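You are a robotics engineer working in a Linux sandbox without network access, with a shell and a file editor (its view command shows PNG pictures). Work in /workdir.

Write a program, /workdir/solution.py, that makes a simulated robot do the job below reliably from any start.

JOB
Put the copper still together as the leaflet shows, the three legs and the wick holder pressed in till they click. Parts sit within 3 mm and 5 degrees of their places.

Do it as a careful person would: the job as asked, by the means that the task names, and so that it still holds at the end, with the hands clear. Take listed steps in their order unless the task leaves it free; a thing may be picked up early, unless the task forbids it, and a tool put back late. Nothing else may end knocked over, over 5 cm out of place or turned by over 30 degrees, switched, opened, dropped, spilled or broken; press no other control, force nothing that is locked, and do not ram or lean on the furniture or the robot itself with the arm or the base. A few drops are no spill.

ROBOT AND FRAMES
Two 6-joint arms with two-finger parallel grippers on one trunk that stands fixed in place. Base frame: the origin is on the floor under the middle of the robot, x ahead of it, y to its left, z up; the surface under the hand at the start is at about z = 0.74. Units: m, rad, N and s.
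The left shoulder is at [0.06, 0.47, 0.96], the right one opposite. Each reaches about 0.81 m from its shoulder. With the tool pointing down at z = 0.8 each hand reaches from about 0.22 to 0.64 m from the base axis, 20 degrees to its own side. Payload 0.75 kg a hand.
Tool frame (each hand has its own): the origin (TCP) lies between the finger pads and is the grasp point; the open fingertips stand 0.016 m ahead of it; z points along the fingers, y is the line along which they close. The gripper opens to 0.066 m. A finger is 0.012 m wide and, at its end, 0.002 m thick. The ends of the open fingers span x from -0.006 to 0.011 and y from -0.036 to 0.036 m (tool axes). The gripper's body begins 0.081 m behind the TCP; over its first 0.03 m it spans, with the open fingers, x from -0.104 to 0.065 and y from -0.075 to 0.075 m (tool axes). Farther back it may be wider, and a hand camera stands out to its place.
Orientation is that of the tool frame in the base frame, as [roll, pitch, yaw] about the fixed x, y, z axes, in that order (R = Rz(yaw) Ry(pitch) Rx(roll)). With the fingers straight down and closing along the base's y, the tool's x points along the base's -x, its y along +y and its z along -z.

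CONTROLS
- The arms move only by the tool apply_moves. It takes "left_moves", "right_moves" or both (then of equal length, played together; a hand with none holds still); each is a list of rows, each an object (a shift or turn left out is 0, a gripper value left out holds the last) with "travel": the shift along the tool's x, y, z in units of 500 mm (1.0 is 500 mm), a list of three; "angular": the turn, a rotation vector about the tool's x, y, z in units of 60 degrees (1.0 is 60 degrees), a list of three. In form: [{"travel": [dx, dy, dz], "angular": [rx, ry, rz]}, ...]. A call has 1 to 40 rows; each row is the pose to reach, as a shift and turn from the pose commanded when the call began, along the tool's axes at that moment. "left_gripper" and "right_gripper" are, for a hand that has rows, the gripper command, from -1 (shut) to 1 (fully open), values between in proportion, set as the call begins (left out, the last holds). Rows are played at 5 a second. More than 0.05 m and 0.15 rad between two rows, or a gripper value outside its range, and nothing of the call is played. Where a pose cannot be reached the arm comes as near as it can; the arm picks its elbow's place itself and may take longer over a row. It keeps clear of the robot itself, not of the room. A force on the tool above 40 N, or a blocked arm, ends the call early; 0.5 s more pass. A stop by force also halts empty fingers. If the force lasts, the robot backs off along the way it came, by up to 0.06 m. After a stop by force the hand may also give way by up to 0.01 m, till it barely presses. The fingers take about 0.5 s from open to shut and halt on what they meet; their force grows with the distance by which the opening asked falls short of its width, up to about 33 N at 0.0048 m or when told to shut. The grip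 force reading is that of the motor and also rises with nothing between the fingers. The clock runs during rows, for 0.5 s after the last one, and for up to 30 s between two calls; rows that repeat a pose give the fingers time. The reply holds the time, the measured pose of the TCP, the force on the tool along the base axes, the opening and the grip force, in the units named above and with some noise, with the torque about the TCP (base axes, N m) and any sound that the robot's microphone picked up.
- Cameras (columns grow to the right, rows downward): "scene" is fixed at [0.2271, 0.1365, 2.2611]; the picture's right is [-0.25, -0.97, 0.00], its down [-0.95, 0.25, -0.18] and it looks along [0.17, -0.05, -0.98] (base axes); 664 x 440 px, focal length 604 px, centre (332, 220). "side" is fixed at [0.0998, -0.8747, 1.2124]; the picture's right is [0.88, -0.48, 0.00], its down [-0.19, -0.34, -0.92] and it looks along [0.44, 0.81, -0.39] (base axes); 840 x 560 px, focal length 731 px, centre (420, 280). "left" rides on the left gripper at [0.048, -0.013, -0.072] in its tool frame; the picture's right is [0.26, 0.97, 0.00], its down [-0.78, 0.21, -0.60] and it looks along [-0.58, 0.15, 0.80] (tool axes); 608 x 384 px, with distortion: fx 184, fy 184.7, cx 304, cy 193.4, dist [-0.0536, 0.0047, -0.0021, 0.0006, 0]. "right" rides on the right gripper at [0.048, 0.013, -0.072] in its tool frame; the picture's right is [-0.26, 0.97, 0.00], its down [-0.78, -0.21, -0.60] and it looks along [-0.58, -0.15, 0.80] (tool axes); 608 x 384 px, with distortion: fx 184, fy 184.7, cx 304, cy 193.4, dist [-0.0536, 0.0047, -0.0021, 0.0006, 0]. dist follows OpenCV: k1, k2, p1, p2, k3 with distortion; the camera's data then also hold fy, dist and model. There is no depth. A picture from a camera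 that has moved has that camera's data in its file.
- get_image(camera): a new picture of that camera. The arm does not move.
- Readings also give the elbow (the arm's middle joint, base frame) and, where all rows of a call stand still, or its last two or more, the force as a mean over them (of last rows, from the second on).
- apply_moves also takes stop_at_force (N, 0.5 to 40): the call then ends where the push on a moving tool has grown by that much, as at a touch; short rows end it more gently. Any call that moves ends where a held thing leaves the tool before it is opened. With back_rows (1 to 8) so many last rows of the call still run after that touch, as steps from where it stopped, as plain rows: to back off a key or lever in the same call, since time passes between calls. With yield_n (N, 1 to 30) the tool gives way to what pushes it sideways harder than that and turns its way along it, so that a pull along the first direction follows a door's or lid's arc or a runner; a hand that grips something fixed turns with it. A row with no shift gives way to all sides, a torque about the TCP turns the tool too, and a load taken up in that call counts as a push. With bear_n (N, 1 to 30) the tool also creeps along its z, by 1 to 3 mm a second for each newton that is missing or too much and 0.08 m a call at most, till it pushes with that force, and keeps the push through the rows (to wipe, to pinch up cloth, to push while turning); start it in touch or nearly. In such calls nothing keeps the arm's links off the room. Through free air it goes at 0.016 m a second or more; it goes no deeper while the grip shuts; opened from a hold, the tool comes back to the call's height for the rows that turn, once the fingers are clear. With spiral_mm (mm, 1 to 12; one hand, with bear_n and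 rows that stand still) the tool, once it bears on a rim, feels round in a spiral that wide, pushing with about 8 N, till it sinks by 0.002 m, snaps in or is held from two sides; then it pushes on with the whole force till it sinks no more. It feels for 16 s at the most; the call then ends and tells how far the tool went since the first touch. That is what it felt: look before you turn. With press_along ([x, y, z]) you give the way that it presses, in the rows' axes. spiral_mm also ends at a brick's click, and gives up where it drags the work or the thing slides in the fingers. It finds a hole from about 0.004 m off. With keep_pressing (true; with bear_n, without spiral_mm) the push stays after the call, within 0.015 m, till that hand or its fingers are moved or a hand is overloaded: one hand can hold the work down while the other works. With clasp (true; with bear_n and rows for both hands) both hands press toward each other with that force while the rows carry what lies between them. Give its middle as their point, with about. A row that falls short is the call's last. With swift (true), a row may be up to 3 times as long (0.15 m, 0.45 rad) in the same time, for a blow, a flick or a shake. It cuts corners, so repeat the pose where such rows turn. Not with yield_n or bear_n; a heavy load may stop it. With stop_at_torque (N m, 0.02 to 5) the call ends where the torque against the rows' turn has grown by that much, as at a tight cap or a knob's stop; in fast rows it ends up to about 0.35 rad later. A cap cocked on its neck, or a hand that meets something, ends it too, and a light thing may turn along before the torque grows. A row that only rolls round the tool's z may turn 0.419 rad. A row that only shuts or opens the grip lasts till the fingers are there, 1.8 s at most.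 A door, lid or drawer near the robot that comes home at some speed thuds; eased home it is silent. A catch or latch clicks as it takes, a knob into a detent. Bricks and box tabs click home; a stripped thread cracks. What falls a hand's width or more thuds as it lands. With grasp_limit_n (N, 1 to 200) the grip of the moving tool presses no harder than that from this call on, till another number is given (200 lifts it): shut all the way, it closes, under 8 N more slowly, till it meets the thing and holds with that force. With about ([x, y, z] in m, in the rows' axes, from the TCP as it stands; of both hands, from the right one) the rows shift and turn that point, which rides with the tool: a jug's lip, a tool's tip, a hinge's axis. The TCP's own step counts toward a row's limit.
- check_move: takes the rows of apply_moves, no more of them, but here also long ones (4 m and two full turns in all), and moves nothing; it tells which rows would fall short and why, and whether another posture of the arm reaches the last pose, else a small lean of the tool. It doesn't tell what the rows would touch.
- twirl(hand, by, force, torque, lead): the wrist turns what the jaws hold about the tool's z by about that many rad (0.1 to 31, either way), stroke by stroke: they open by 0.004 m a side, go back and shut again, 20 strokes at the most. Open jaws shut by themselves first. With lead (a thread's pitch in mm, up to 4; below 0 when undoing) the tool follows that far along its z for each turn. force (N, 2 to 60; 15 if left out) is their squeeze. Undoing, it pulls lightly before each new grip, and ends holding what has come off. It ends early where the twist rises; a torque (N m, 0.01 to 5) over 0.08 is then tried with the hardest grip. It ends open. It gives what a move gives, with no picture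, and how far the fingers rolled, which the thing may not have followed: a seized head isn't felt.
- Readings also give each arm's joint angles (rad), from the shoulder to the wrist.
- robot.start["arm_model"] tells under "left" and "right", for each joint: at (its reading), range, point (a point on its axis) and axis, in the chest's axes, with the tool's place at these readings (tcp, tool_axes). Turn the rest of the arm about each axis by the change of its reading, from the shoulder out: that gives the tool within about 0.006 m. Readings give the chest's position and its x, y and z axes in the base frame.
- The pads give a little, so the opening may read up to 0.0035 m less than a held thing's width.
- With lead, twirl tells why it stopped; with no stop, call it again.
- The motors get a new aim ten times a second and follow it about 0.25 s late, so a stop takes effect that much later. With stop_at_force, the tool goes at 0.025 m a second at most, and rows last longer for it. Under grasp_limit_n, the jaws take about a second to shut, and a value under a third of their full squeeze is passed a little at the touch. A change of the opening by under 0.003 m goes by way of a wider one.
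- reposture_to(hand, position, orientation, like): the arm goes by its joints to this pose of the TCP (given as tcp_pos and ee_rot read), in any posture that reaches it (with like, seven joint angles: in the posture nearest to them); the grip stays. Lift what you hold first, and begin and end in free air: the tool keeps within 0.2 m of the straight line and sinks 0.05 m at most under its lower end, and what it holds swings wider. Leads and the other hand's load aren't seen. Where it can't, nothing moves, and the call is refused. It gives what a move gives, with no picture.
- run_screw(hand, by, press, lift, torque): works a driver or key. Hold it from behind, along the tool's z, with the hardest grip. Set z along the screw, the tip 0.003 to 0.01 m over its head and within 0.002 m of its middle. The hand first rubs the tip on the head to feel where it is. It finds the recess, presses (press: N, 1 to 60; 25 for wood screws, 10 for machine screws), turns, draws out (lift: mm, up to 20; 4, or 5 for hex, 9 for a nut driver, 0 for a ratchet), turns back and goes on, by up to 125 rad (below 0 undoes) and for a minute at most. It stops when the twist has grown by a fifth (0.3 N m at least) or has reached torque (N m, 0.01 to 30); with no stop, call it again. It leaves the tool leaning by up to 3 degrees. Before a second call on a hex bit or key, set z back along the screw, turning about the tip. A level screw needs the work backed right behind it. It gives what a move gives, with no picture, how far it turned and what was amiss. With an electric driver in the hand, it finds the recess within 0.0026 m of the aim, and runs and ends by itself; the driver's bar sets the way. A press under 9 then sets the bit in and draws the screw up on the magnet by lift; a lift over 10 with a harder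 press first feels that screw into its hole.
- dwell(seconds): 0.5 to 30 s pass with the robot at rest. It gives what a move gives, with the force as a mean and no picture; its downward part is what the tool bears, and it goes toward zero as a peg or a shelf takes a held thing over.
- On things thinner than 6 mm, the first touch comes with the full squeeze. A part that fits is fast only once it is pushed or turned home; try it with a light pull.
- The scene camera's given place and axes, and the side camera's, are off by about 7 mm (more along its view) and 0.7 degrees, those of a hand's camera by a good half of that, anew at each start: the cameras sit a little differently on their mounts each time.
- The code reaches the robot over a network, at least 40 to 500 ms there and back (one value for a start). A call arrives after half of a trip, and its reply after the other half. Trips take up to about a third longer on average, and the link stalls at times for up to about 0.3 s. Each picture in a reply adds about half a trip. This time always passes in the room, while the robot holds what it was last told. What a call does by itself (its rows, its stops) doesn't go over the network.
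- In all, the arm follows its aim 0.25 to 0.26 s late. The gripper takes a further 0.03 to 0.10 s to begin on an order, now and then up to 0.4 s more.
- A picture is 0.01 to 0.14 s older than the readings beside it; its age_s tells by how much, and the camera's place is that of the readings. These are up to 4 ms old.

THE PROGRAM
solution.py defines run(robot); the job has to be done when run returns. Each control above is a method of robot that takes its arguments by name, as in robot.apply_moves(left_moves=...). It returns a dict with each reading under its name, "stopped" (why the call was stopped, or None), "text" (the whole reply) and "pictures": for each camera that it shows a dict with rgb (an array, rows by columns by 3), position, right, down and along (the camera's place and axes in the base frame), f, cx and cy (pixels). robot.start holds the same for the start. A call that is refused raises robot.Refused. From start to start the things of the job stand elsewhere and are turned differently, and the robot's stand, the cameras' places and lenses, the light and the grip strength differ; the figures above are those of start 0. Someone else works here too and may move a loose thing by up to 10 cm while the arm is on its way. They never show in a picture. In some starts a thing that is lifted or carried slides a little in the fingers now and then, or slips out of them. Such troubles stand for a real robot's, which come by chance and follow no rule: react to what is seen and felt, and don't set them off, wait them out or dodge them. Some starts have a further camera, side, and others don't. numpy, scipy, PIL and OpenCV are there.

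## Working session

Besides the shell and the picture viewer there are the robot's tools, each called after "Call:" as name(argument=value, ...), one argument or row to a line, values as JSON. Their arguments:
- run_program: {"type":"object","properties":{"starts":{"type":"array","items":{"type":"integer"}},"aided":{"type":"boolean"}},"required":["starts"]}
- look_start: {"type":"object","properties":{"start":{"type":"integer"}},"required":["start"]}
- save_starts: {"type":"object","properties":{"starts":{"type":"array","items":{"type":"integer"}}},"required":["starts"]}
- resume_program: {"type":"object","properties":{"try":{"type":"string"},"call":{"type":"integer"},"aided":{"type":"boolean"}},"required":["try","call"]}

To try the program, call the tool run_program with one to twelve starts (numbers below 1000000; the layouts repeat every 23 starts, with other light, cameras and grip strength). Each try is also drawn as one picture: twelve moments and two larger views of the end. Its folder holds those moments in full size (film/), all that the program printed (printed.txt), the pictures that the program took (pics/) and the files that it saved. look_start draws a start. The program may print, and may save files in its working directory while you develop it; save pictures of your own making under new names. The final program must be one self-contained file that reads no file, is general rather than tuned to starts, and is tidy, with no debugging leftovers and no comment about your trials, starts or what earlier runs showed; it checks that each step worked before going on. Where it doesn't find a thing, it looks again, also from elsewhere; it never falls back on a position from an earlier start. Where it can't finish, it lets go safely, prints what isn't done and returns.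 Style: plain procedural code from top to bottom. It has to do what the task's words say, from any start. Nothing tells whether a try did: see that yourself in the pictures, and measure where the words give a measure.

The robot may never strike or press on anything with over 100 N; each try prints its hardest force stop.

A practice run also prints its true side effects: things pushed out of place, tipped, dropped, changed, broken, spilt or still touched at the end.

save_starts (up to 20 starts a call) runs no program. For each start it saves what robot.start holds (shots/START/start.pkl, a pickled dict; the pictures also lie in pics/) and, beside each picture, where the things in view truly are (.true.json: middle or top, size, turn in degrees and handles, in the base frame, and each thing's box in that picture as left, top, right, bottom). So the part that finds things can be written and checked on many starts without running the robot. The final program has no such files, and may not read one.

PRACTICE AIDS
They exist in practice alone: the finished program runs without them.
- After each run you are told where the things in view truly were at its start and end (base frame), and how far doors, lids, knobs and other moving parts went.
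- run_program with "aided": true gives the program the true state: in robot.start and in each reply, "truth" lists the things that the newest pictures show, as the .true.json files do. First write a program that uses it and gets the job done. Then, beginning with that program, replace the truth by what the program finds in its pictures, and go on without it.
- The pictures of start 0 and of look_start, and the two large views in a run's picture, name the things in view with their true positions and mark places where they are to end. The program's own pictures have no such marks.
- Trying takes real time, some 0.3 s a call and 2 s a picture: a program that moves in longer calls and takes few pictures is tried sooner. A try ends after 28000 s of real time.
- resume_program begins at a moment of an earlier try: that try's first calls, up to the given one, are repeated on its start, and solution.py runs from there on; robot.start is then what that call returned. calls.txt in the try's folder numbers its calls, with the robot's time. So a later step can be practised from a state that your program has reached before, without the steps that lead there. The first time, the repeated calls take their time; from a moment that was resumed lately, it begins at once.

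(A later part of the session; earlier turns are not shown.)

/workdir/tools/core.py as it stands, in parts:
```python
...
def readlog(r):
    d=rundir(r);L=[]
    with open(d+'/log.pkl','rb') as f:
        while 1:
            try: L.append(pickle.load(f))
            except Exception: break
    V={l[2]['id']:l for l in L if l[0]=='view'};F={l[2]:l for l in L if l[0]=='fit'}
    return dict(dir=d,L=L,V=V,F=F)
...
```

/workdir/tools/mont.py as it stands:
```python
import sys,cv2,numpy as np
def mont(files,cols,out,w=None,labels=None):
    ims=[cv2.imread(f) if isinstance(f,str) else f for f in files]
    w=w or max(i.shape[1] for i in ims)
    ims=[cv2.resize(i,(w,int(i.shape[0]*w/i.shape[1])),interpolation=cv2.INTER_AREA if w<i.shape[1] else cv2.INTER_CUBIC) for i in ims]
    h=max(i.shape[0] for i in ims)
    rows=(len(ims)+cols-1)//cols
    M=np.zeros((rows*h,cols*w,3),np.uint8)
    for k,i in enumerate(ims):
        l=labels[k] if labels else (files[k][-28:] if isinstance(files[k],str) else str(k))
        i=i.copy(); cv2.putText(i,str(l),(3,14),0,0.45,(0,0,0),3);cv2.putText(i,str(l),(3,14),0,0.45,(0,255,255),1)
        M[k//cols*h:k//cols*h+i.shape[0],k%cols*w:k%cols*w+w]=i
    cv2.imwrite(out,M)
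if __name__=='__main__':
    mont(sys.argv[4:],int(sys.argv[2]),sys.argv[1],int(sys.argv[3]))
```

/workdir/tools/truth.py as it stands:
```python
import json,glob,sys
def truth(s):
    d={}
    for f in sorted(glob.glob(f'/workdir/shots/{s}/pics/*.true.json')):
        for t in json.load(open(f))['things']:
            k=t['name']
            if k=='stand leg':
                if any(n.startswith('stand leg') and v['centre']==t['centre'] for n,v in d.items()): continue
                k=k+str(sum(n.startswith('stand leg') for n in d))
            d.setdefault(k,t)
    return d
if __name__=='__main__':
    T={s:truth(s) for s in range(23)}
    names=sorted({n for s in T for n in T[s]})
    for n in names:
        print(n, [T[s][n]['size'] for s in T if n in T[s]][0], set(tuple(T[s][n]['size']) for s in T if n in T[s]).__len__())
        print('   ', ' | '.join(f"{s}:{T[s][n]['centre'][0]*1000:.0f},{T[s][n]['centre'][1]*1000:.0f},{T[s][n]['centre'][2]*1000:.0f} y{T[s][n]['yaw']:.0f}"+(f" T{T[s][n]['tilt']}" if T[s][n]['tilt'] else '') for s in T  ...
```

```bash
cd /workdir; cat src/g_move.py src/h_job.py; cat tools/devtail.py tools/build.sh tools/core.py tools/v.py tools/t11.py
```

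```text
# ---------------------------------------------------------------- moving the arms
# Friction leaves each joint behind its aim by a band, on the side it came from. AHEAD is how far the aims lead.

BAND, SAG = np.array([2.5, 16, 5, 3.5, 4, 6]) * 1e-3, np.array([0, 10, 2, 0, 4, 0]) * 1e-3
MOUNT = {'left': frame((0.0483, -0.0128, -0.0727), rot((-0.5437, -0.4187, 1.2642))),
         'right': frame((0.0482, 0.0129, -0.0724), rot((-0.4481, -0.5824, 1.7593)))}
AHEAD, BIAS, READ = {}, {}, {}


def note(reply):
    """Takes in the readings of a reply."""
    for hand in HANDS:
        roll, pitch, yaw = reply[hand + '_ee_rot']
        READ[hand] = frame(reply[hand + '_tcp_pos']) @ about(2, yaw) @ about(1, pitch) @ about(0, roll)
        q = joints_for(inv(SHOULDER[hand]) @ READ[hand] @ screw(BIAS[hand]))
        if np.isnan(q).any():
            q = np.delete(reply[hand + '_joint angles'], 2) * ([-1, 1, 1, -1, 1, -1] if hand == 'left' else 1)
        if np.abs(q - JOINTS.get(hand, q)).max() > 0.005:
            loosen(hand, np.abs(q - JOINTS[hand]).max())
        JOINTS[hand], OPENING[hand] = q, reply[hand + '_opening']
    return reply


def send(robot, hand, aims, **options):
    """Plays rows through some joint aims. Afterwards AHEAD holds how far the last aim leads."""
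    for k in range(0, len(aims), 40):
        start = links((aims[k - 1] if k else JOINTS[hand] + AHEAD[hand]) - SAG)[2]
        rows = [dict(travel=(D[:3, 3] / 0.5).tolist(), angular=(rotvec(D[:3, :3]) / (60 * DEG)).tolist())
                for D in inv(start) @ links(aims[k:k + 40] - SAG)[2]]
        reply = note(robot.apply_moves(**{hand + '_moves': rows}, **options))
        AHEAD[hand] = aims[k + len(rows) - 1] - JOINTS[hand]
        if reply['stopped']:
            AHEAD[hand] = np.clip(AHEAD[hand], -BAND, BAND)
            break
    return reply


def follow(robot, hand, postures, touching=False, **options):
    """Takes an arm through some postures, first taking up the slack of the joints that turn back."""
    postures = np.vstack([JOINTS[hand], postures])
    if not np.isfinite(postures).all():
        return dict(stopped='out of reach', text='')
    side, aims = np.sign(AHEAD[hand]), []
    for k in range(1, len(postures)):
        change = postures[min(k + 2, len(postures) - 1)] - postures[k - 1]
        side = np.where(np.abs(change) > 0.0005, np.sign(change), side)
        if k == 1 and np.any(np.abs(side * BAND - AHEAD[hand]) > BAND / 2):
            aims.append(postures[0] + side * BAND)
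        aims.append(postures[k] + side * BAND)
    aims = np.vstack([JOINTS[hand] + AHEAD[hand], aims])
    step, u = spread(np.ceil(stride(hand, aims) / 0.042 + 1e-6).astype(int))
    aims = aims[step] + (u + 0.5 / np.bincount(step)[step])[:, None] * np.diff(aims, axis=0)[step]
    reply = send(robot, hand, [*aims, aims[-1]], **options)
    if not touching:
        AHEAD[hand] = side * BAND
    return reply


def glide(robot, hand, T, step=0.008, **options):
    """Takes the tool along a straight line."""
    start = world(hand)
    count = int(max(np.linalg.norm((T - start)[:3, 3]), 0.15 * np.linalg.norm(rotvec(inv(start)[:3, :3] @ T[:3, :3]))) / step) + 1
    return follow(robot, hand, reach(hand, np.array([blend(start, T, (k + 1) / count) for k in range(count)])), **options)


def travel(robot, hand, goal):
    """Takes an arm to a posture round whatever is in the way, sending the other arm home if need be."""
    way = find_way(hand, goal)
    if way is None and np.abs(JOINTS[other(hand)] - HOME[other(hand)]).max() > 0.1:
        aside = find_way(other(hand), HOME[other(hand)])
        if aside is not None:
            follow(robot, other(hand), aside)
            way = find_way(hand, goal)
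    return way is not None and not follow(robot, hand, way)['stopped']


def grip(robot, hand, opening, **options):
    """Sets the fingers while the arm holds still."""
    return send(robot, hand, [JOINTS[hand] + AHEAD[hand]] * 2, **{hand + '_gripper': float(np.clip(opening / 0.033 - 1, -1, 1))}, **options)


# ---------------------------------------------------------------- looking

def snap(robot, camera):
    """A new view. A hand's picture also gives that hand's pose more finely than the readings do."""
    picture = robot.get_image(camera=camera)['pictures'][camera]
    if camera in HANDS:
        T = camera_pose(picture) @ inv(MOUNT[camera])
        BIAS[camera] = 0.5 * (BIAS[camera] + twist_of(inv(READ[camera]) @ T))
        q = joints_for(inv(SHOULDER[camera]) @ T)
        JOINTS[camera] = q if np.isfinite(q).all() else JOINTS[camera]
    elif camera + ' eye' not in POSE:
        enter(camera + ' eye', camera_pose(picture), (5, 5, 8), 0.6)
    return make_view(camera, picture)


def look(robot, cameras, tries=1, widths=(6, 3)):
    """Takes pictures and brings the model into line with them."""
    views = [snap(robot, camera) for camera in cameras]
    return dict(accept(best_fit(views, things(), tries, widths)), views=views)


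def look_at(robot, hand, point, fars=(0.17, 0.22, 0.28), downs=(20, 35, 50), unlike=()):
    """Brings a hand's camera where it sees a point well, from another side than some given eyes."""
    q, eyes, merit = lookouts(hand, point, fars, downs, heights((), other(hand), [JOINTS[other(hand)]]))
    if len(q):
        near = [name for name in things() if name in PARTS and np.linalg.norm(centre(name) - point) < 0.02]
        bodies = [(SOLIDS[name], world(name)) for name in things() if name not in near and PARENT[name] != hand]
        bodies += arm_bodies(other(hand), JOINTS, OPENING[other(hand)]).values()
        merit += 4 * visible(bodies, point + 0.012 * np.array([Z, X, -X, Y, -Y]), eyes) - 6 * np.linalg.norm(eyes - point, axis=1)
        for eye in unlike:
            merit += 2.5 * np.minimum(angle(eyes - point, eye - point), 0.7)
    return any(travel(robot, hand, q[k]) for k in np.argsort(-merit)[:3])


def begin(robot):
    """Sets up the model with what is known of any such robot, and finds each hand's camera by its fingers."""
    for hand in HANDS:
        enter(hand + ' root', SHOULDER[hand], (5, 2, 1.5), (0.3, 0.6, 0.1))
        enter(hand + ' joints', np.zeros(6), (12, 8, 8), (1.8, 1.5, 2.2), hand + ' root')
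        enter(hand + ' flange', EYE, 1, 0.4, hand + ' joints')
        enter(hand, EYE, 0.4, 0.09, hand + ' flange')
        enter(hand + ' eye', MOUNT[hand], (3, 3, 4.5), 0.3, hand)
        AHEAD[hand], BIAS[hand] = np.zeros(6), np.zeros(6)
    note(robot.start)
    for hand in HANDS:
        lifted = np.r_[JOINTS[hand][:1], HOME[hand][1:]]
        aside = HOME[hand] * [-1.2, 1, 1, 1, 1, 1]
        follow(robot, hand, [raised(hand, JOINTS[hand], 0.05), lifted, aside], **{hand + '_gripper': 1})


def survey(robot):
    """Finds the fixed things from above, then looks over the bench with each hand and finds the parts."""
    views = [snap(robot, 'scene')]
    sheets = [unroll(views[0], ())]
    for name in ('base', *FURNITURE):
        enter(name, search(name, views, sheets, BENCH)[2], (4, 4, 0.2), (0.05, 0.05, 1.5))
    accept(fit(views, things(), (5, 3)))
    for hand, side in zip(HANDS, (1, -1)):
        eyes = []
        for x, y in ((0.45, 0.2), (0.6, 0.16), (0.68, 0.38), (0.52, 0.42), (0.34, 0.42), (0.34, 0.14), (0.46, 0.02)):
            if look_at(robot, hand, np.array([x, side * y, TABLE + 0.03]), (0.3, 0.34), (5, 18, 32), eyes[-1:]):
                view = snap(robot, hand)
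                if len(eyes) < 2:
                    accept(best_fit([view], [hand + ' finger', hand + ' thumb'], 8, (14, 8, 5, 3)))
                accept(best_fit([view], things(), *((14, (24, 14, 8, 5, 3)) if len(eyes) < 2 else (3, (10, 6, 3)))))
                views.append(view)
                eyes.append(world(hand + ' eye')[:3, 3])
        travel(robot, hand, HOME[hand])
    sheets += [unroll(view, ('leaflet',)) for view in views[1:]]
    for name in sorted(PARTS, key=lambda part: (part not in HOLDERS, -SIZE[part])):
        recognise(name, views, sheets, BENCH, [world(tray) @ T for tray, T in HOLDERS.get(name, ())])


# ---------------------------------------------------------------- taking and placing

def squared(T):
    """A pose set upright if it is nearly so."""
    return T if angle(T[:3, 2], Z) > 4 * DEG else frame(T[:3, 3], swing(T[:3, 2], Z) @ T[:3, :3])


def pick(robot, hand, name, G, width):
    """Takes a part with the tool at G in the part's frame, and lifts it."""
    def above(rise):
        T = squared(world(name)) @ G
        T[:3, 3] = apply(world(name), apply(G, PINCH)) - T[:3, :3] @ PINCH + rise * way_out(T)
        return T

    if OPENING[hand] < 0.06:
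        grip(robot, hand, 0.066)
    if not travel(robot, hand, reach(hand, above(0.05))):
        return False
    doubt(name, 1, 1)
    for rise in (0.024, 0.0):
        r = look(robot, [hand])
        trace('pick', name, r['match'].get(name), twist_of(inv(above(0)) @ world(hand)) * 1000)
        glide(robot, hand, above(rise), **({hand + '_gripper': opening_for(width) / 0.033 - 1} if rise else {}))
    for _ in range(3):
        r = look(robot, [hand])
        trace('pick', name, r['match'].get(name), twist_of(inv(above(0)) @ world(hand)) * 1000)
        if np.linalg.norm(apply(world(hand), PINCH) - apply(above(0), PINCH)) < 1.3 * MM:
            break
        glide(robot, hand, above(0))
    slip = twist_of(frame(-PINCH) @ inv(world(hand)) @ above(0) @ frame(PINCH)) * [1, 0, 1, 0, 1, 0]
    reply = grip(robot, hand, 0)
    enter(name, frame(PINCH) @ screw(slip) @ frame(-PINCH) @ inv(G), 1, 2, hand)
    T0 = POSE[name]
    r = look(robot, [hand])
    trace('shut', OPENING[hand] * 1000, reply[hand + '_grip_force'], r['match'].get(name), twist_of(frame(-PINCH) @ POSE[name] @ inv(T0) @ frame(PINCH)) * 1000)
    glide(robot, hand, frame(Z * 0.05) @ world(hand))
    doubt(name, 0.5, 1.5)
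    r = look(robot, [hand])
    trace('lifted', OPENING[hand] * 1000, r['match'].get(name), twist_of(frame(-PINCH) @ POSE[name] @ inv(T0) @ frame(PINCH)) * 1000)
    return abs(OPENING[hand] - width) < 0.006


def watch(robot, name, point, postures):
    """Brings the free hand where it sees a point from the side while the other works there in some postures."""
    hand = PARENT[name]
    free = other(hand)
    q, eyes, merit = lookouts(free, point, (0.16, 0.2, 0.25, 0.32), (45, 58, 70), heights((), hand, [JOINTS[hand], *postures]))
    if len(q):
        bodies = [(SOLIDS[thing], world(thing)) for thing in things() if thing not in (name, STEPS[name][0])]
        bodies += arm_bodies(hand, {hand: postures[0]}, OPENING[hand]).values()
        own = world(hand + ' eye', {hand: postures[0]})[:3, 3]
        merit += 5 * visible(bodies, point + 0.012 * np.array([Z, 2 * Z, X + Z, Z - X, Y + Z, Z - Y]), eyes)
        merit += 2 * np.sin(angle(eyes - point, own - point)) - 14 * np.linalg.norm(eyes - point, axis=1)
    for k in np.argsort(-merit)[:3]:
        way = find_way(free, q[k])
        if way is not None:
            return not follow(robot, free, way)['stopped']
    return False


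def place(robot, hand, name):
    depth, width = STEPS[name][2] * MM, OPENING[hand]
    turns = likenesses(name)
    merit = grip_merits(hand, squared(seat(name)) @ turns @ inv(POSE[name]), opening_for(width), heights(), depth + 0.025)
    if not np.isfinite(merit.max()):
        return False
    turn = turns[merit.argmax()]

    def above(gap):
        return frame(Z * (depth + gap)) @ squared(seat(name)) @ turn @ inv(POSE[name])

    def off():
        return twist_of(inv(squared(seat(name)) @ turn) @ world(name))

    postures = reach(hand, np.array([above(0.004), above(0.025), above(-depth)]))
    cameras = [hand] + [other(hand)] * watch(robot, name, seat(name)[:3, 3] + Z * depth, postures)
    if not travel(robot, hand, postures[1]):
        return False
    doubt(name, 0.5, 1)
    for gap in (0.012, 0.004):
        r = look(robot, cameras)
        trace('hover', r['match'].get(name), off() * 1000)
        glide(robot, hand, above(gap))
    for _ in range(4):
        r = look(robot, cameras)
        trace('aim', r['match'].get(name), off() * 1000)
        if np.linalg.norm(off()[:2]) < 0.5 * MM:
            break
        glide(robot, hand, above(off()[2] - depth - 0.001))
    for _ in range(12):
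        height = off()[2]
        step = min(height + 0.003, 0.009)
        reply = glide(robot, hand, above(height - step - depth), 0.003, touching=True)
        trace('down', off() * 1000, AHEAD[hand] * 1000, reply[hand + '_wrist_force'])
        if height - off()[2] < step - 0.002:
            break
    doubt(name, 1, 1.5)
    doubt('base', (0.5, 0.5, 0), (0, 0, 0.2))
    r = look(robot, cameras)
    trace('stuck', r['match'].get(name), off() * 1000)
    if name in LEGS or name == 'wick holder':
        for force in (6, 12, 20, 30):
            reply = send(robot, hand, [JOINTS[hand] + AHEAD[hand]] * 8, bear_n=force, press_along=(-world(hand)[2, :3]).tolist())
            AHEAD[hand] = np.clip(AHEAD[hand], -BAND, BAND)
            trace('press', force, off() * 1000, reply[hand + '_wrist_force'])
            if 'click' in reply['text']:
                break
        doubt(name, 1, 1.5)
        doubt('base', (0.5, 0.5, 0), (0, 0, 0.2))
        r = look(robot, cameras)
        trace('pressed', r['match'].get(name), off() * 1000)
    follow(robot, hand, [JOINTS[hand]])
    enter(name, inv(world('base')) @ world(name), 1.5, 2, 'base')
    grip(robot, hand, opening_for(width))
    glide(robot, hand, frame(Z * 0.05) @ world(hand))
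    r = look(robot, cameras, 4)
    trace('PLACED', name, r['match'].get(name), off() * 1000, twist_of(inv(world('base')) @ world(name))[:3] * 1000)
    return abs(off()[2]) < 0.008


def run(robot):
    begin(robot)
    survey(robot)
    for name in STEPS:
        merit, hand, G, width = best_carry(name, squared(world(name)), seat(name), heights([name]))
        trace('STEP', name, hand, merit)
        if hand is None or not pick(robot, hand, name, G, width) or not place(robot, hand, name):
            print('failed', name)
            break


# ---- DEV
import ctypes, pickle, time, os, sys, traceback
_c = ctypes.CDLL(None); _c.mallopt(-3, 1 << 25); _c.mallopt(-1, 1 << 26)
cv2.setNumThreads(1)
np.set_printoptions(precision=1, suppress=True, linewidth=200)
DEV = dict(n=0, pic=0, t0=time.time(), clock=0, truth=None)
def trace(*a):
    with open('trace.txt', 'a') as f: print(f"[{DEV['n']} p{DEV['pic']} {DEV['clock']:.0f}s]", *[round(x, 2) if isinstance(x, float) else x for x in a], file=f)
def dump(*item):
    with open('log.pkl', 'ab') as f: pickle.dump(item, f)
def state():
    return dict(POSE=dict(POSE), PARENT=dict(PARENT), SLOT=dict(SLOT), COV=COV[:6 * len(SLOT), :6 * len(SLOT)].copy(), JOINTS=dict(JOINTS), OPENING=dict(OPENING), AHEAD=dict(AHEAD), BIAS=dict(BIAS))
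class Spy:
    def __init__(s, r): s.r = r; s.start = r.start; s.Refused = r.Refused
    def __getattr__(s, k):
        def f(**a):
            g = getattr(s.r, k)(**a); DEV['n'] += 1; DEV['clock'] = g.get('clock', DEV['clock']); DEV['truth'] = g.get('truth') or DEV['truth']
            if k != 'get_image':
                dump('call', DEV['n'], k, a, {x: y for x, y in g.items() if x != 'pictures'})
                extra = [l for l in g['text'].split('\n') if not l.startswith(('left_', 'right_', 'clock', 'chest', 'left joints', 'right joints'))]
                if extra or g['stopped']: trace('REPLY', g['stopped'], extra)
            return g
        return f
_snap, _accept, _follow, _run = snap, accept, follow, run
def snap(robot, camera):
    v = _snap(robot, camera); DEV['pic'] += 1; v['id'] = DEV['pic']
    cv2.imwrite(f"v{v['id']:03d}.png", v['rgb'][..., ::-1], [cv2.IMWRITE_PNG_COMPRESSION, 1])
    dump('view', DEV['n'], {k: x for k, x in v.items() if k != 'rgb'}, state(), DEV['truth']); return v
def accept(result, *a, **k):
    r = _accept(result, *a, **k); dump('fit', DEV['n'], DEV['pic'], dict(POSE), dict(PARENT), r['match'], r['count']); return r
def follow(robot, hand, postures, *a, **k):
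    q0, a0 = JOINTS[hand], AHEAD[hand]; r = _follow(robot, hand, postures, *a, **k)
    dump('follow', DEV['n'], hand, q0, a0, np.array(postures), JOINTS[hand], a, k); return r
def run(robot):
    try: _run(Spy(robot))
    except BaseException: print(traceback.format_exc()[-900:])
    dump('end', DEV['n'], state())
    import resource; print(f"calls {DEV['n']} pics {DEV['pic']} cpu {time.process_time():.0f} wall {time.time() - DEV['t0']:.0f} mem {resource.getrusage(0).ru_maxrss >> 10}")
#!/bin/bash
# build.sh [final] : concatenates src/[a-h]_*.py into solution.py (dev build adds tools/devtail.py and an optional extra file)
cd /workdir
if [ "$1" = final ]; then cat src/[a-h]_*.py | grep -v '^ *trace(' > solution.py
else (echo "import os; os.environ['OPENBLAS_NUM_THREADS']='1'"; cat src/[a-h]_*.py $1 tools/devtail.py) > solution.py; fi
python3 -m py_compile solution.py && wc -l solution.py
import sys,pickle,json,glob,time,os
sys.path[:0]=['/workdir/tools']
import ctypes;_c=ctypes.CDLL(None);_c.mallopt(-3,1<<25);_c.mallopt(-1,1<<28)
from geo import pics,load
from mont import mont
for f in sorted(glob.glob('/workdir/src/[a-h]_*.py')): exec(compile(open(f).read(),f,'exec'))
np.set_printoptions(precision=2,suppress=True,linewidth=170)
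from scipy.spatial.transform import Rotation
FULL={'still base':'base','spirit burner':'burner','pot ring':'ring','copper pot':'pot','herb grid':'grid','herb column':'column','onion head':'onion head','catch bottle':'bottle','porcelain funnel':'funnel','cooler bracket':'bracket','cooling pot':'cooling pot','cooling coil':'coil','swan neck pipe':'pipe','thermometer':'thermometer','wick holder':'wick holder','stand leg':'first leg'}
def true_pose(t):
    n=FULL[t['name']];T=frame(t['centre'],rot(Z*np.radians(t['yaw'])))
    return T@frame([0,-0.0135 if n=='bracket' else 0,-t['size'][2]/2])
def drawn(view,names=None,scale=1,gamma=0.8,bodies=None,box=None):
    v=posed(view);B=bodies or scenery(v);names=[n for n in (names or things()) if n in B and (n not in SOLIDS or in_sight(v,B,n))]
    im=(255*(v['rgb'][...,::-1]/255)**gamma).astype(np.uint8);o=np.zeros(2)
    if box is not None:
        c,size=box;u=project(v,c);r=max(12,size/2/np.linalg.norm(c-v['T'][:3,3])*v['f'][0]/max(0.5,unit(c-v['T'][:3,3])@v['T'][:3,2]));n=scale;s=n/(2*r);f=-1 if v['T'][2,1]>0 else 1
        M=np.array([[s*f,0,n/2-s*f*u[0]],[0,s*f,n/2-s*f*u[1]]]);sz=(n,n)
    else: M=np.array([[scale,0,(scale-1)/2],[0,scale,(scale-1)/2]],float);sz=tuple((v['size']*scale).astype(int))
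    im=cv2.warpAffine(im,M,sz,flags=cv2.INTER_CUBIC)
    if names:
        for u in edges_in(v,B,names,3)[1]@M[:,:2].T+M[:,2]: cv2.circle(im,(int(u[0]*16),int(u[1]*16)),14,(255,60,0),-1,cv2.LINE_AA,4)
    return im
MOUNT={'left':frame([.0483,-.0128,-.0727],rot([-.5437,-.4187,1.2642])),'right':frame([.0482,.0129,-.0724],rot([-.4481,-.5824,1.7593]))}
def boot(r):
    POSE.clear();PARENT.clear();SLOT.clear();COV[:]=0
    for h in HANDS:
        enter(h+' root',SHOULDER[h],(5,2,1.5),(0.3,0.6,0.1));enter(h+' joints',np.zeros(6),(12,8,8),(1.8,1.5,2.2),h+' root')
        enter(h+' flange',EYE,1,0.4,h+' joints');enter(h,EYE,0.35,0.08,h+' flange');enter(h+' eye',MOUNT[h],(3,3,4.5),0.3,h)
    setr(r)
def setr(r):
    for h in HANDS:
        JOINTS[h]=joints_for(inv(SHOULDER[h])@frame(r[h+'_tcp_pos'],Rotation.from_euler('xyz',r[h+'_ee_rot']).as_matrix()));OPENING[h]=r[h+'_opening']
def logview(p):
    setr(p['r'])
    if p['cam'] in HANDS: JOINTS[p['cam']]=joints_for(inv(SHOULDER[p['cam']])@camera_pose(p)@inv(MOUNT[p['cam']]))
    return make_view(p['cam'],p)
def sd(name,rel=None,point=None):
    B=basis(name)-basis(rel);c=centre(name) if point is None and name in SOLIDS else (world(name)[:3,3] if point is None else point)
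    B=adjoint(frame(-c))@B;return np.sqrt(np.diag(B@COV@B.T))*([1000]*3+[57.3]*3)
def short(d): return ' '.join(f"{k[:7]}:{v:.2f}" for k,v in d.items())
def trace(*a): print(*a)
def rundir(r): return sorted(glob.glob(f'/workdir/runs/{r}*' if '_' in r else f'/workdir/runs/*_start{r}'))[-1]
def readlog(r):
    d=rundir(r);L=[]
    with open(d+'/log.pkl','rb') as f:
        while 1:
            try: L.append(pickle.load(f))
            except Exception: break
    V={l[2]['id']:l for l in L if l[0]=='view'};F={l[2]:l for l in L if l[0]=='fit'}
    return dict(dir=d,L=L,V=V,F=F)
def restore(st):
    for k in ('POSE','PARENT','SLOT','JOINTS','OPENING','AHEAD','BIAS'): globals()[k].clear();globals()[k].update(st[k])
    n=len(st['COV']);COV[:]=0;COV[:n,:n]=st['COV']
def getview(R,i): return dict(R['V'][i][2],rgb=np.ascontiguousarray(cv2.imread(f"{R['dir']}/v{i:03d}.png")[...,::-1]))
def atpic(R,i,after=True):
    restore(R['V'][i][3]);k=[j for j in R['F'] if i<=j<=i+1]
    if after and k: POSE.clear();POSE.update(R['F'][min(k)][3]);PARENT.update(R['F'][min(k)][4])
    return getview(R,i)
# v.py RUN[:name[:size_mm]] pics...  (a-b ranges; negative = before fit)
from core import *
a=sys.argv[1].split(':');R=readlog(a[0]);ims=[];lab=[]
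ids=[j for x in sys.argv[2:] for j in (range(int(x.split('-')[0]),int(x.split('-')[1])+1) if '-' in x[1:] else [int(x)])]
for i in ids:
    v=atpic(R,abs(i),i>0);lab.append(f"{i} {v['eye'][0]}")
    ims.append(drawn(v) if len(a)<2 else drawn(v,scale=400,box=(centre(a[1]),float(a[2] if len(a)>2 else 130)*MM)))
mont(ims,(3 if len(ims)>4 else 2) if len(a)<2 else 4,'v/a.png',608 if len(a)<2 else 400,lab)
from core import *
R=readlog(sys.argv[1]);n=sys.argv[2];atpic(R,16,False);V=[getview(R,i) for i in range(1,16)];S=[unroll(v,('leaflet',)) for v in V]
tr=[t for t in R['V'][1][4] if FULL.get(t['name'])==n][0];forget(n)
for sc,T in proposals(n,S,0,vacant(n,BENCH),4):
    enter(n,T,4,6);r=fit(V,[n],(7,4,3));POSE[n]=T@screw(r['x'][SLOT[n]]);print(round(sc,1),(apply(T,MIDDLE[n])-tr['centre'])*1000,(centre(n)-tr['centre'])*1000,r['score'],r['match'],r['count'],colour_evidence(V,n))
enter(n,true_pose(tr),4,6);r=best_fit(V,[n],5,(7,4,3));POSE[n]=POSE[n]@screw(r['x'][SLOT[n]]);print(r['score'],r['match'],r['hits'],colour_evidence(V,n))
mont([drawn(v,[n],200,box=(centre(n),0.06)) for v in V if inside(posed(v),project(posed(v),centre(n)))][:8],8,'v/a.png')
```

View /workdir/start0/pics/000_scene.png

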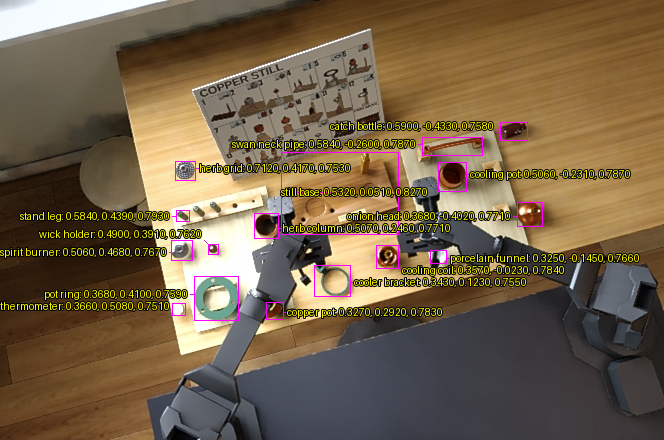

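View /workdir/start0/pics/000_side.png

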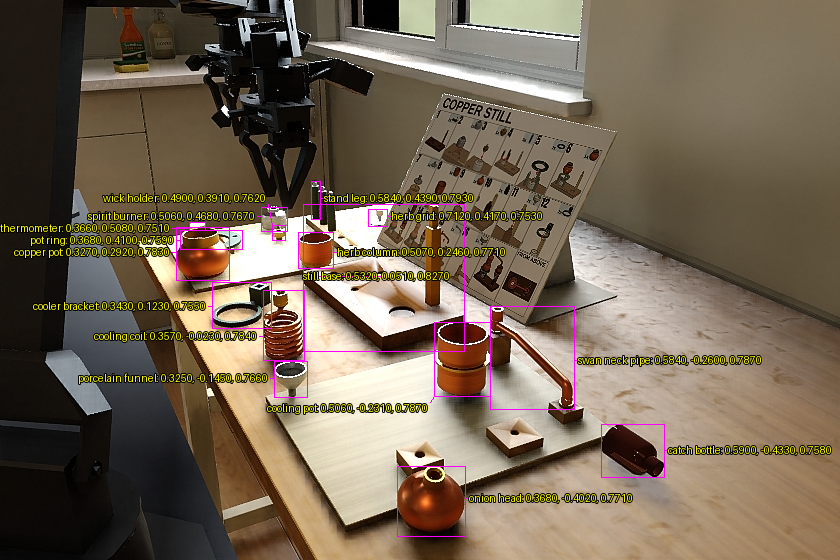

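```bash
cd /workdir; export OPENBLAS_NUM_THREADS=1; cat runs/011_start21/trace.txt | cut -c1-200; python3 tools/truth.py | head -60
```

```text
[33 p15 96s] recognise pipe 124 0.56
[33 p15 96s] recognise ring 92 0.69
[33 p15 96s] recognise first leg 64 0.61
[33 p15 96s] recognise second leg 47 0.6
[33 p15 96s] recognise third leg 33 0.61
[33 p15 96s] recognise bracket 134 0.69
[33 p15 96s] recognise coil 81 0.55
[33 p15 96s] recognise cooling pot 107 0.61
[33 p15 96s] recognise pot 91 0.64
[33 p15 96s] recognise column 78 0.55
[33 p15 96s] recognise onion head 92 0.67
[33 p15 96s] recognise bottle 58 0.57
[33 p15 96s] recognise burner 48 0.5
[33 p15 96s] recognise grid 63 0.56
[33 p15 96s] recognise funnel 48 0.55
[33 p15 96s] recognise thermometer 38 0.55
[33 p15 96s] recognise wick holder 0 0
[33 p15 96s] STEP burner left -2.59
[35 p16 130s] pick burner 0.55 [  4.5  -3.4 -38.3   6.2  21.4   9.6]
[37 p17 131s] pick burner 0.59 [ -0.6   0.9 -25.3  -6.2   4.3  -1.2]
[39 p18 134s] pick burner 0.54 [-0.9 -0.8 -0.1  1.6  2.1  1.2]
[41 p19 135s] shut 47.0 23.5 0.52 [-0.1  0.2 -0.3 -3.1  2.2 -0. ]
[43 p20 138s] lifted 47.0 0.58 [-0.2  0.1 -0.4 -0.2 -4.3  0. ]
[47 p22 148s] hover 0.47 [ 3.2 -0.7 28.9  0.3 -2.1 13.5]
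[50 p24 150s] hover 0.51 [ 0.4  0.6 18.1  5.5  1.  -7.2]
[53 p26 152s] aim 0.54 [-0.2 -0.6 10.   1.7 -3.1  5.5]
[56 p28 154s] aim 0.5 [-1.2  0.9  7.4  5.3  4.1 -3.7]
[59 p30 156s] aim 0.52 [0.2 0.8 6.1 0.5 2.1 1.4]
[62 p32 158s] aim 0.52 [ 1.4 -0.   5.7 -1.9 -2.7  2.1]
[64 p32 162s] down [-0.6 -0.2  0.8 -3.9  1.  10. ] [ 1.8 24.7  1.5  0.6 -8.1  1.7] [-2.0, 1.7, 6.9]
[66 p34 162s] stuck 0.5 [-0.8 -0.5  0.8 -3.   4.   9.1]
[71 p36 168s] PLACED burner 0.55 [-1.2 -0.5  0.7  1.6 11.5 11.2] [-66.3  -4.1  16.7]
catch bottle [0.036, 0.036, 0.06] 1
    0:590,-433,758 y3 T90 | 1:575,-435,770 y-135 | 2:693,-181,770 y160 | 3:481,-142,778 y113 | 4:310,-237,778 y98 | 5:269,-273,758 y94 T90 | 6:299,37,770 y-19 | 7:358,-379,778 y167 | 8:541,-212,778 y-16 | 9:278,-155,770 y-148 | 10:383,-356,778 y2 | 11:545,-424,770 y-25 | 12:656,-248,770 y135 | 13:487,-502,770 y150 | 14:326,-477,758 y3 T90 | 15:364,-487,770 y-160 | 16:397,-426,778 y-91 | 17:598,-288,778 y18 | 18:402,-221,778 y119 | 19:659,-192,770 y14 | 20:312,-37,770 y110 | 21:281,-117,770 y-98 | 22:346,-36,770 y153
cooler bracket [0.072, 0.099, 0.03] 1
    0:343,123,755 y-58 | 1:312,-163,763 y-85 | 2:356,-64,760 y29 T6 | 3:275,-147,759 y-179 T9 | 4:356,2,755 y-114 | 5:362,-26,755 y-15 | 6:393,-153,763 y-112 | 7:294,-267,761 y24 T12 | 8:296,-226,761 y24 T13 | 9:373,-3,755 y140 | 10:313,-227,763 y-80 | 11:350,-165,763 y171 | 12:315,-255,766 y82 T13 | 13:461,-214,763 y60 | 14:311,-208,764 y87 T11 | 15:341,-73,755 y45 | 16:419,-201,763 y168 | 17:346,-80,764 y3 T11 | 18:373,-140,763 y-89 | 19:370,-71,755 y-57 | 20:389,-120,763 y88 | 21:384,-491,755 y116 | 22:366,-179,763 y-2
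cooling coil [0.051, 0.051, 0.088] 1
    0:357,-23,784 y-49 | 1:677,-335,784 y131 | 2:339,-287,792 y-109 | 3:338,-255,792 y-129 | 4:359,-405,788 y-160 T12 | 5:409,-149,792 y174 | 6:441,-394,789 y7 T16 | 7:394,-180,784 y-88 | 8:418,-269,792 y83 | 9:354,-188,792 y-41 | 10:445,-282,792 y-90 | 11:494,-161,792 y-69 | 12:518,-266,792 y-93 | 13:320,-162,784 y-24 | 14:748,-259,784 y176 | 15:288,-199,789 y-168 T17 | 16:520,-187,792 y-35 | 17:531,-31,788 y-36 T14 | 18:530,-216,792 y64 | 19:327,-396,789 y-41 T20 | 20:391,-425,784 y135 | 21:316,-311,792 y99 | 22:623,-449,784 y-40
cooling pot [0.066, 0.066, 0.078] 1
    0:506,-231,787 y141 | 1:384,-411,779 y61 | 2:509,-361,779 y74 | 3:672,-252,779 y8 | 4:677,-215,779 y76 | 5:549,-376,779 y136 | 6:346,-385,787 y78 | 7:519,-512,779 y63 | 8:310,-370,787 y-118 | 9:454,-441,779 y-70 | 10:505,-424,779 y-34 | 11:466,-282,787 y149 | 12:448,-457,779 y173 | 13:553,-337,785 y35 T23 | 14:497,-458,779 y50 | 15:534,-454,779 y39 | 16:497,-471,779 y-110 | 17:301,-278,787 y-85 | 18:705,-162,779 y-3 | 19:508,-276,787 y-173 | 20:500,-200,787 y167 | 21:354,-142,779 y180 | 22:562,-148,787 y-6
copper pot [0.084, 0.084, 0.07] 1
    0:327,292,783 y-165 | 1:391,258,783 y157 | 2:325,330,783 y-78 | 3:335,45,775 y122 | 4:334,277,783 y42 | 5:502,319,783 y-3 | 6:363,170,775 y147 | 7:365,39,775 y-146 | 8:341,192,783 y-3 | 9:389,135,775 y-31 | 10:533,158,775 y55 | 11:312,242,783 y-118 | 12:320,216,783 y-67 | 13:412,-49,775 y-71 | 14:335,36,775 y162 | 15:336,226,783 y46 | 16:485,226,783 y116 | 17:370,383,783 y-90 | 18:554,446,783 y33 | 19:310,302,783 y164 | 20:330,84,775 y-22 | 21:326,186,783 y82 | 22:553,342,783 y-154
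herb column [0.057, 0.057, 0.046] 1
    0:507,246,771 y-96 | 1:520,243,771 y148 | 2:344,126,763 y15 | 3:499,222,770 y93 T19 | 4:442,253,771 y102 | 5:374,192,763 y10 | 6:391,-9,763 y-42 | 7:335,-94,763 y-105 | 8:696,278,763 y-18 | 9:517,250,771 y89 | 10:287,143,763 y-89 | 11:533,495,768 y12 T14 | 12:532,199,771 y8 | 13:554,279,771 y112 | 14:317,228,771 y76 | 15:490,225,771 y-90 | 16:360,22,763 y-106 | 17:490,375,771 y-90 | 18:765,389,763 y12 | 19:395,144,763 y-81 | 20:508,396,771 y-83 | 21:701,387,763 y-65 | 22:392,117,763 y-66
herb grid [0.05, 0.05, 0.026] 1
    0:712,417,753 y160 | 1:533,409,761 y-169 | 2:398,223,753 y95 | 3:356,169,753 y-63 | 4:330,158,753 y-164 | 5:729,471,753 y-115 | 6:756,331,753 y-31 | 7:695,364,753 y-68 | 8:524,245,761 y-95 | 9:640,390,757 y179 T10 | 10:320,286,761 y58 | 11:311,65,753 y117 | 12:753,388,753 y60 | 13:423,95,753 y142 | 14:673,291,753 y80 | 15:619,163,758 y178 T12 | 16:399,122,753 y179 | 17:532,487,761 y157 | 18:447,122,753 y178 | 19:472,277,761 y44 | 20:351,200,753 y41 | 21:444,163,761 y-52 | 22:733,319,753 y-157
onion head [0.063, 0.063, 0.053] 1
    0:368,-402,771 y-87 T11 | 1:520,-206,774 y103 | 2:502,-131,774 y-89 | 3:454,-446,766 y-154 | 4:414,-169,774 y-122 | 5:386,95,766 y98 | 6:505,-157,774 y-85 | 7:413,-543,766 y173 | 8:506,-512,766 y125 | 9:688,-261,766 y40 | 10:650,-222,766 y121 | 11:341,-47,766 y-150 | 12:325,-396,774 y-94 | 13:344,-329,772 y-138 T16 | 14:468,-238,774 y126 | 15:317,-295,774 y174 | 16:618,-481,766 y121 | 17:427,-205,774 y-173 | 18:426,20,766 y118 | 19:319,52,766 y-65 | 20:349,-278,774 y-99 | 21:471,-296,774 y-68 | 22:423,-75,766 y-14
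porcelain funnel [0.038, 0.038, 0.036] 1
    0:325,-145,766 y175 | 1:481,-375,766 y-34 | 2:416,-372,758 y67 | 3:415,-266,766 y126 | 4:443,-401,758 y82 | 5:441,-289,766 y44 | 6:535,-430,758 y95 | 7:539,-311,766 y177 | 8:555,-143,758 y-143 | 9:337,-350,766 y-5 | 10:276,-311,766 y-101 | 11:391,-377,766 y95 | 12:534,-482,758 y-113 | 13:589,-244,766 y14 | 14:369,-58,758 y91 | 15:355,-375,766 y-137 | 16:325,-282,758 y83 | 17:492,-301,766 y122 | 18:492,-314,766 y-9 | 19:380,-297,766 y153 | 20:367,-205,766 y109 | 21:543,-132,758 y147 | 22:376,-349,766 y-95
pot ring [0.108, 0.106, 0.005] 1
    0:368,410,759 y-91 | 1:375,412,759 y-90 | 2:375,462,759 y-90 | 3:375,412,759 y-90 | 4:357,428,759 y-90 | 5:375,462,759 y-90 | 6:382,415,759 y-89 | 7:381,323,759 y-92 | 8:375,362,759 y-90 | 9:367,418,759 y-90 | 10:325,412,759 y-90 | 11:375,412,759 y-90 | 12:375,362,759 y-90 | 13:400,338,759 y-86 | 14:355,360,759 y-90 | 15:375,362,759 y-90 | 16:425,362,759 y-90 | 17:375,512,759 y-90 | 18:425,462,759 y-90 | 19:383,430,759 y-93 | 20:390,482,759 y-91 | 21:317,312,759 y-91 | 22:425,412,759 y-90
spirit burner [0.048, 0.048, 0.038] 1
    0:506,468,767 y143 | 1:279,301,759 y-145 | 2:693,371,759 y-41 | 3:698,476,759 y-173 | 4:711,327,759 y87 | 5:544,556,762 y59 T9 | 6:419,289,767 y-63 | 7:496,294,767 y117 | 8:492,426,767 y-86 | 9:290,323,765 y-85 T19 | 10:653,450,759 y-90 | 11:718,333,759 y69 | 12:493,425,767 y71 | 13:469,195,767 y16 | 14:435,199,767 y160 | 15:478,451,763 y134 T11 | 16:782,310,759 y-76 | 17:528,592,764 y74 T16 | 18:435,237,759 y16 | 19:512,477,767 y43 | 20:749,398,759 y121 | 21:439,259,767 y-138 | 22:548,499,763 y-154 T12
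stand leg0 [0.016, 0.016, 0.087] 1
    0:584,439,793 y-91 | 1:590,445,793 y-90 | 2:590,495,793 y-90 | 3:590,445,793 y-90 | 4:572,461,793 y-90 | 5:590,495,793 y-90 | 6:597,452,793 y-89 | 7:597,349,793 y-92 | 8:590,395,793 y-90 | 9:581,453,793 y-90 | 10:540,445,793 y-90 | 11:590,445,793 y-90 | 12:590,395,793 y-90 | 13:612,386,793 y-86 | 14:570,393,793 y-90 | 15:590,395,793 y-90 | 16:640,395,793 y-90 | 17:590,545,793 y-90 | 18:640,495,793 y-90 | 19:599,450,793 y-93 | 20:606,513,793 y-91 | 21:532,341,793 y-91 | 22:640,445,793 y-90
still base [0.27, 0.132, 0.174] 1
    0:532,51,827 y-87 | 1:409,48,827 y-45 | 2:547,89,827 y-77 | 3:482,42,827 y-89 | 4:538,29,827 y-91 | 5:537,96,827 y-87 | 6:541,78,827 y-93 | 7:522,-70,827 y-88 | 8:473,13,827 y22 | 9:545,35,827 y-93 | 10:403,5,827 y6 | 11:519,30,827 y-89 | 12:457,-6,827 y42 | 13:565,0,827 y-90 | 14:527,-3,827 y115 | 15:494,19,827 y-91 | 16:568,15,827 y-92 | 17:407,170,827 y-43 | 18:582,93,827 y-89 | 19:534,35,827 y-96 | 20:521,116,827 y-102 | 21:399,2,827 y-7 | 22:549,46,827 y-91
swan neck pipe [0.162, 0.017, 0.07] 1
    0:584,-260,787 y-91 | 1:584,-256,787 y-92 | 2:583,-218,787 y-89 | 3:595,-255,787 y-90 | 4:595,-255,787 y-90 | 5:595,-205,787 y-90 | 6:593,-238,787 y-85 | 7:595,-355,787 y-90 | 8:595,-305,787 y-90 | 9:595,-255,787 y-90 | 10:525,-283,787 y-90 | 11:593,-248,787 y-88 | 12:595,-305,787 y-90 | 13:645,-305,787 y-90 | 14:595,-305,787 y-90 | 15:595,-305,787 y-90 | 16:635,-300,787 y-89 | 17:579,-173,787 y-83 | 18:645,-205,787 y-90 | 19:595,-255,787 y-90 | 20:601,-204,787 y-91 | 21:541,-300,787 y-89 | 22:645,-255,787 y-90
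thermometer [0.03, 0.03, 0.023] 1
    0:366,508,751 y-19 | 1:754,358,751 y-80 | 2:399,557,751 y34 | 3:295,315,751 y-29 | 4:530,475,759 y97 | 5:430,302,759 y-92 | 6:282,395,751 y-104 | 7:518,111,751 y29 | 8:407,445,751 y-88 | 9:427,323,759 y-149 | 10:391,290,759 y6 | 11:386,39,751 y-27 | 12:689,283,751 y-163 | 13:718,379,751 y38 | 14:705,367,751 y2 | 15:533,337,759 y-33 | 16:676,165,751 y85 | 17:667,560,751 y-25 | 18:383,111,751 y84 | 19:573,226,752 y-176 T62 | 20:380,282,755 y1 T90 | 21:594,242,751 y127 | 22:511,219,751 y51
wick holder [0.024, 0.024, 0.028] 1
    0:490,391,762 y-176 | 1:643,294,752 y89 T90 | 2:555,451,762 y-6 | 3:665,407,754 y146 | 4:688,383,754 y-76 | 5:285,208,754 y114 | 6:332,334,762 y179 | 7:658,244,751 y-163 T131 | 8:579,449,754 y-142 | 9:503,401,762 y-10 | 10:578,68,754 y-77 | 11:661,417,754 y-20 | 12:644,196,751 y-35 T131 | 13:719,292,754 y153 | 14:613,334,754 y-126 | 15:573,462,754 y176 | 16:649,458,754 y-138 | 17:621,403,762 y141 | 18:331,328,754 y-66 | 19:676,331,754 y167 | 20:473,336,762 y-84 | 21:346,458,754 y24 | 22:430,304,762 y-136
```

```bash
cd /workdir; export OPENBLAS_NUM_THREADS=1; cat tools/t10.py; python3 tools/t10.py 011_start21 011_start3 | cut -c1-190 | head -60; python3 - <<'E'
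import sys; sys.path.insert(0,'tools')
from core import *
R=readlog('011_start21')
c=[l for l in R['L'] if l[0]=='call'][-3]
print(c[4]['text']); print(c[4].keys())
E
```

```text
from core import *
np.set_printoptions(precision=1,formatter={'float':lambda x:f'{x:5.1f}'})
for s in sys.argv[1:]:
    R=readlog(s);L=R['L']
    for i,l in enumerate(L):
        if l[0]=='follow' and np.abs(l[5][-1]-l[3]).max()<0.12:
            h=l[2];v=[m for m in L[i:i+4] if m[0]=='view' and m[2]['eye']==h+' eye']
            print(l[1],'side',''.join('+-0'[int(x<0)+2*int(x==0)] for x in l[4]),'want',(l[5][-1]-l[3])*1e3,'err',(l[6]-l[5][-1])*1e3,'pic',(v[0][2]['joints'][h]-l[5][-1])*1e3 if v else '')
36 side ++---+ want [  5.0  29.2   6.3   7.3 -57.1  -8.8] err [ -0.7   0.8  -6.7   7.3  10.4  -5.7] pic [ -1.0   0.1  -6.0   8.3   9.6  -6.9]
38 side ++++-- want [  1.0  49.8  14.9  -8.0 -68.9   7.0] err [ -0.7   4.0  -7.9  -3.1   4.7   0.8] pic [ -0.2   3.2  -7.2  -2.9   6.0   3.3]
48 side -++--- want [ -1.5   4.8  28.9  -1.6 -32.0  12.6] err [ -0.1   4.5 -10.4   2.6  10.7   6.0] pic [ -0.2   2.4  -5.5   2.8   6.6   5.8]
51 side -++--+ want [  0.4   8.7  11.3  -4.4 -23.7  -5.2] err [ -2.4  -1.3   2.1   1.7  -2.9  -9.0] pic [ -1.9  -0.7   1.9   1.9  -3.3  -8.2]
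54 side -++--- want [  2.5   2.5  -1.3  -3.4   0.6   9.3] err [ -0.9   2.0   2.6   2.2   0.9   1.5] pic [ -0.8   2.5   0.4   2.6   3.4   1.7]
57 side ++--++ want [  0.8   1.7   0.1  -2.6  -8.1  -1.9] err [  1.7   1.2  -2.5  -2.0   3.9  -0.0] pic [  1.9   1.0  -1.0  -1.1   1.9   0.7]
60 side ++---- want [ -1.8   0.7   2.1   0.7  -4.9  -0.7] err [  1.9  -1.3  -0.2  -1.0  -3.0   1.7] pic [  1.5   0.3  -2.7  -0.5  -1.3  -0.4]
63 side -+++-- want [ -1.4  -0.1   3.9   0.1  -0.4   0.6] err [ -2.1   0.8   0.4   6.1  -2.6   6.3] pic [  0.2   4.4   4.9  -4.2 -10.7  -8.1]
64 side -+++-+ want [  2.1  12.0   2.3  -6.1 -12.9  -6.3] err [  0.7  -8.7   3.5  -4.1   4.1  -7.7] pic [  0.2  -8.4   2.2  -4.1   4.8  -8.1]
67 side ++++-+ want [  0.0   0.0   0.0   0.0   0.0   0.0] err [  0.3   0.3  -0.3   0.0   0.1  -1.8] pic 
69 side ++++++ want [  0.2 -73.1 -36.2   0.3 109.3  -0.7] err [  1.0   5.8   2.0   0.8   3.3   2.4] pic [  2.1   5.1   3.3  -0.7   2.4   3.5]
36 side ++---+ want [  2.8  -0.2  39.4 -15.4 -63.5   6.2] err [ -2.1   4.4  -4.9   5.5  11.0  -6.5] pic [ -1.8   4.1  -4.5   5.0   9.6  -6.6]
38 side +++--+ want [  1.7  36.2   5.4  -9.7 -50.4  14.6] err [  0.4 -11.7  23.4  -8.4 -17.3   6.8] pic [  1.0 -10.4  20.3  -9.0 -14.4   7.1]
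42 side +++--+ want [  0.1 -78.2 -17.0  11.4  93.7 -20.1] err [  1.5  17.8   7.0  10.5  -0.8 -13.8] pic [  1.6  17.1   8.7   8.9  -2.6 -11.6]
48 side -+++-- want [  0.7  30.7   5.7 -23.5 -36.5   8.7] err [ -0.0  -2.5   5.4  -3.5  -1.6   1.5] pic [  0.0  -1.5   3.7  -4.1   1.3   2.9]
51 side +++--+ want [  0.3  17.2  -1.5   3.1 -19.5  -1.8] err [  0.5  -0.2  -2.1   7.9   0.4 -10.7] pic [ -0.1  -0.7  -1.0  11.9  -1.2 -15.1]
54 side ++-+-- want [  0.2   1.2   1.0 -12.0   0.6  15.4] err [  0.3   2.4  -1.3  -2.2  -1.3   7.4] pic [ -0.2   2.2  -1.6  -0.4  -0.2   5.1]
57 side +++-++ want [  0.5  17.3   2.9  -0.3 -20.8  -4.3] err [ -0.4  -9.7  -0.1  -3.3   6.5  -4.0] pic [  0.5 -10.2   0.8  -5.9   5.8  -0.3]
60 side +++--- want [  0.0   0.0   0.0   0.0   0.0   0.0] err [  0.4   5.6   1.3  -0.8  -1.8  -2.9] pic 
62 side ++++-- want [  0.3 -92.4 -21.3   2.7 113.7  -3.2] err [ -0.3  -2.0   4.9  10.6  -3.1  -9.4] pic [ -0.0  -2.0   4.7   9.1  -2.0  -8.3]
clock: 163.9
left_tcp_pos: [0.3361, 0.0058, 0.7864]
left_ee_rot: [-3.105, -0.019, 2.173]
left_wrist_force: [0.0, -1.0, 4.9]
left_mean force: [-1.25, 0.32, 5.66]
left_wrist_torque: [0.08, -0.13, -0.03]
left_opening: 0.047
left_grip_force: 24.1
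left_joint angles: [1.021, 0.876, 0.0, 1.107, 0.04, 1.176, 0.035]
left_elbow: [0.1999, 0.24, 1.1056]
right_tcp_pos: [0.4582, -0.145, 0.8745]
right_ee_rot: [2.471, 0.491, -1.773]
right_wrist_force: [-3.6, -1.5, 0.9]
right_mean force: [-3.29, -1.66, 1.02]
right_wrist_torque: [0.0, -0.03, -0.01]
right_opening: 0.0663
right_grip_force: 0.1
right_joint angles: [0.424, 0.878, 0.0, 1.009, 0.726, 1.628, -1.218]
right_elbow: [0.304, -0.3563, 1.1052]
left joints allow a turn about the tool's z of: [2.967, -2.967]
chest position: [-0.0, -0.0002, 0.9599]
chest axes: [[1.0, 0.0, 0.0001], [0.0, 1.0, 0.0], [-0.0001, 0.0, 1.0]]
dict_keys(['stopped', 'text', 'clock', 'left_tcp_pos', 'left_ee_rot', 'left_wrist_force', 'left_mean force', 'left_wrist_torque', 'left_opening', 'left_grip_force', 'left_joint angles', 'left_elbow', 'right_tcp_pos', 'right_ee_rot', 'right_wrist_force', 'right_mean force', 'right_wrist_torque', 'right_opening', 'right_grip_force', 'right_joint angles', 'right_elbow', "left joints allow a turn about the tool's z of", 'chest position', 'chest axes', 'truth'])
```

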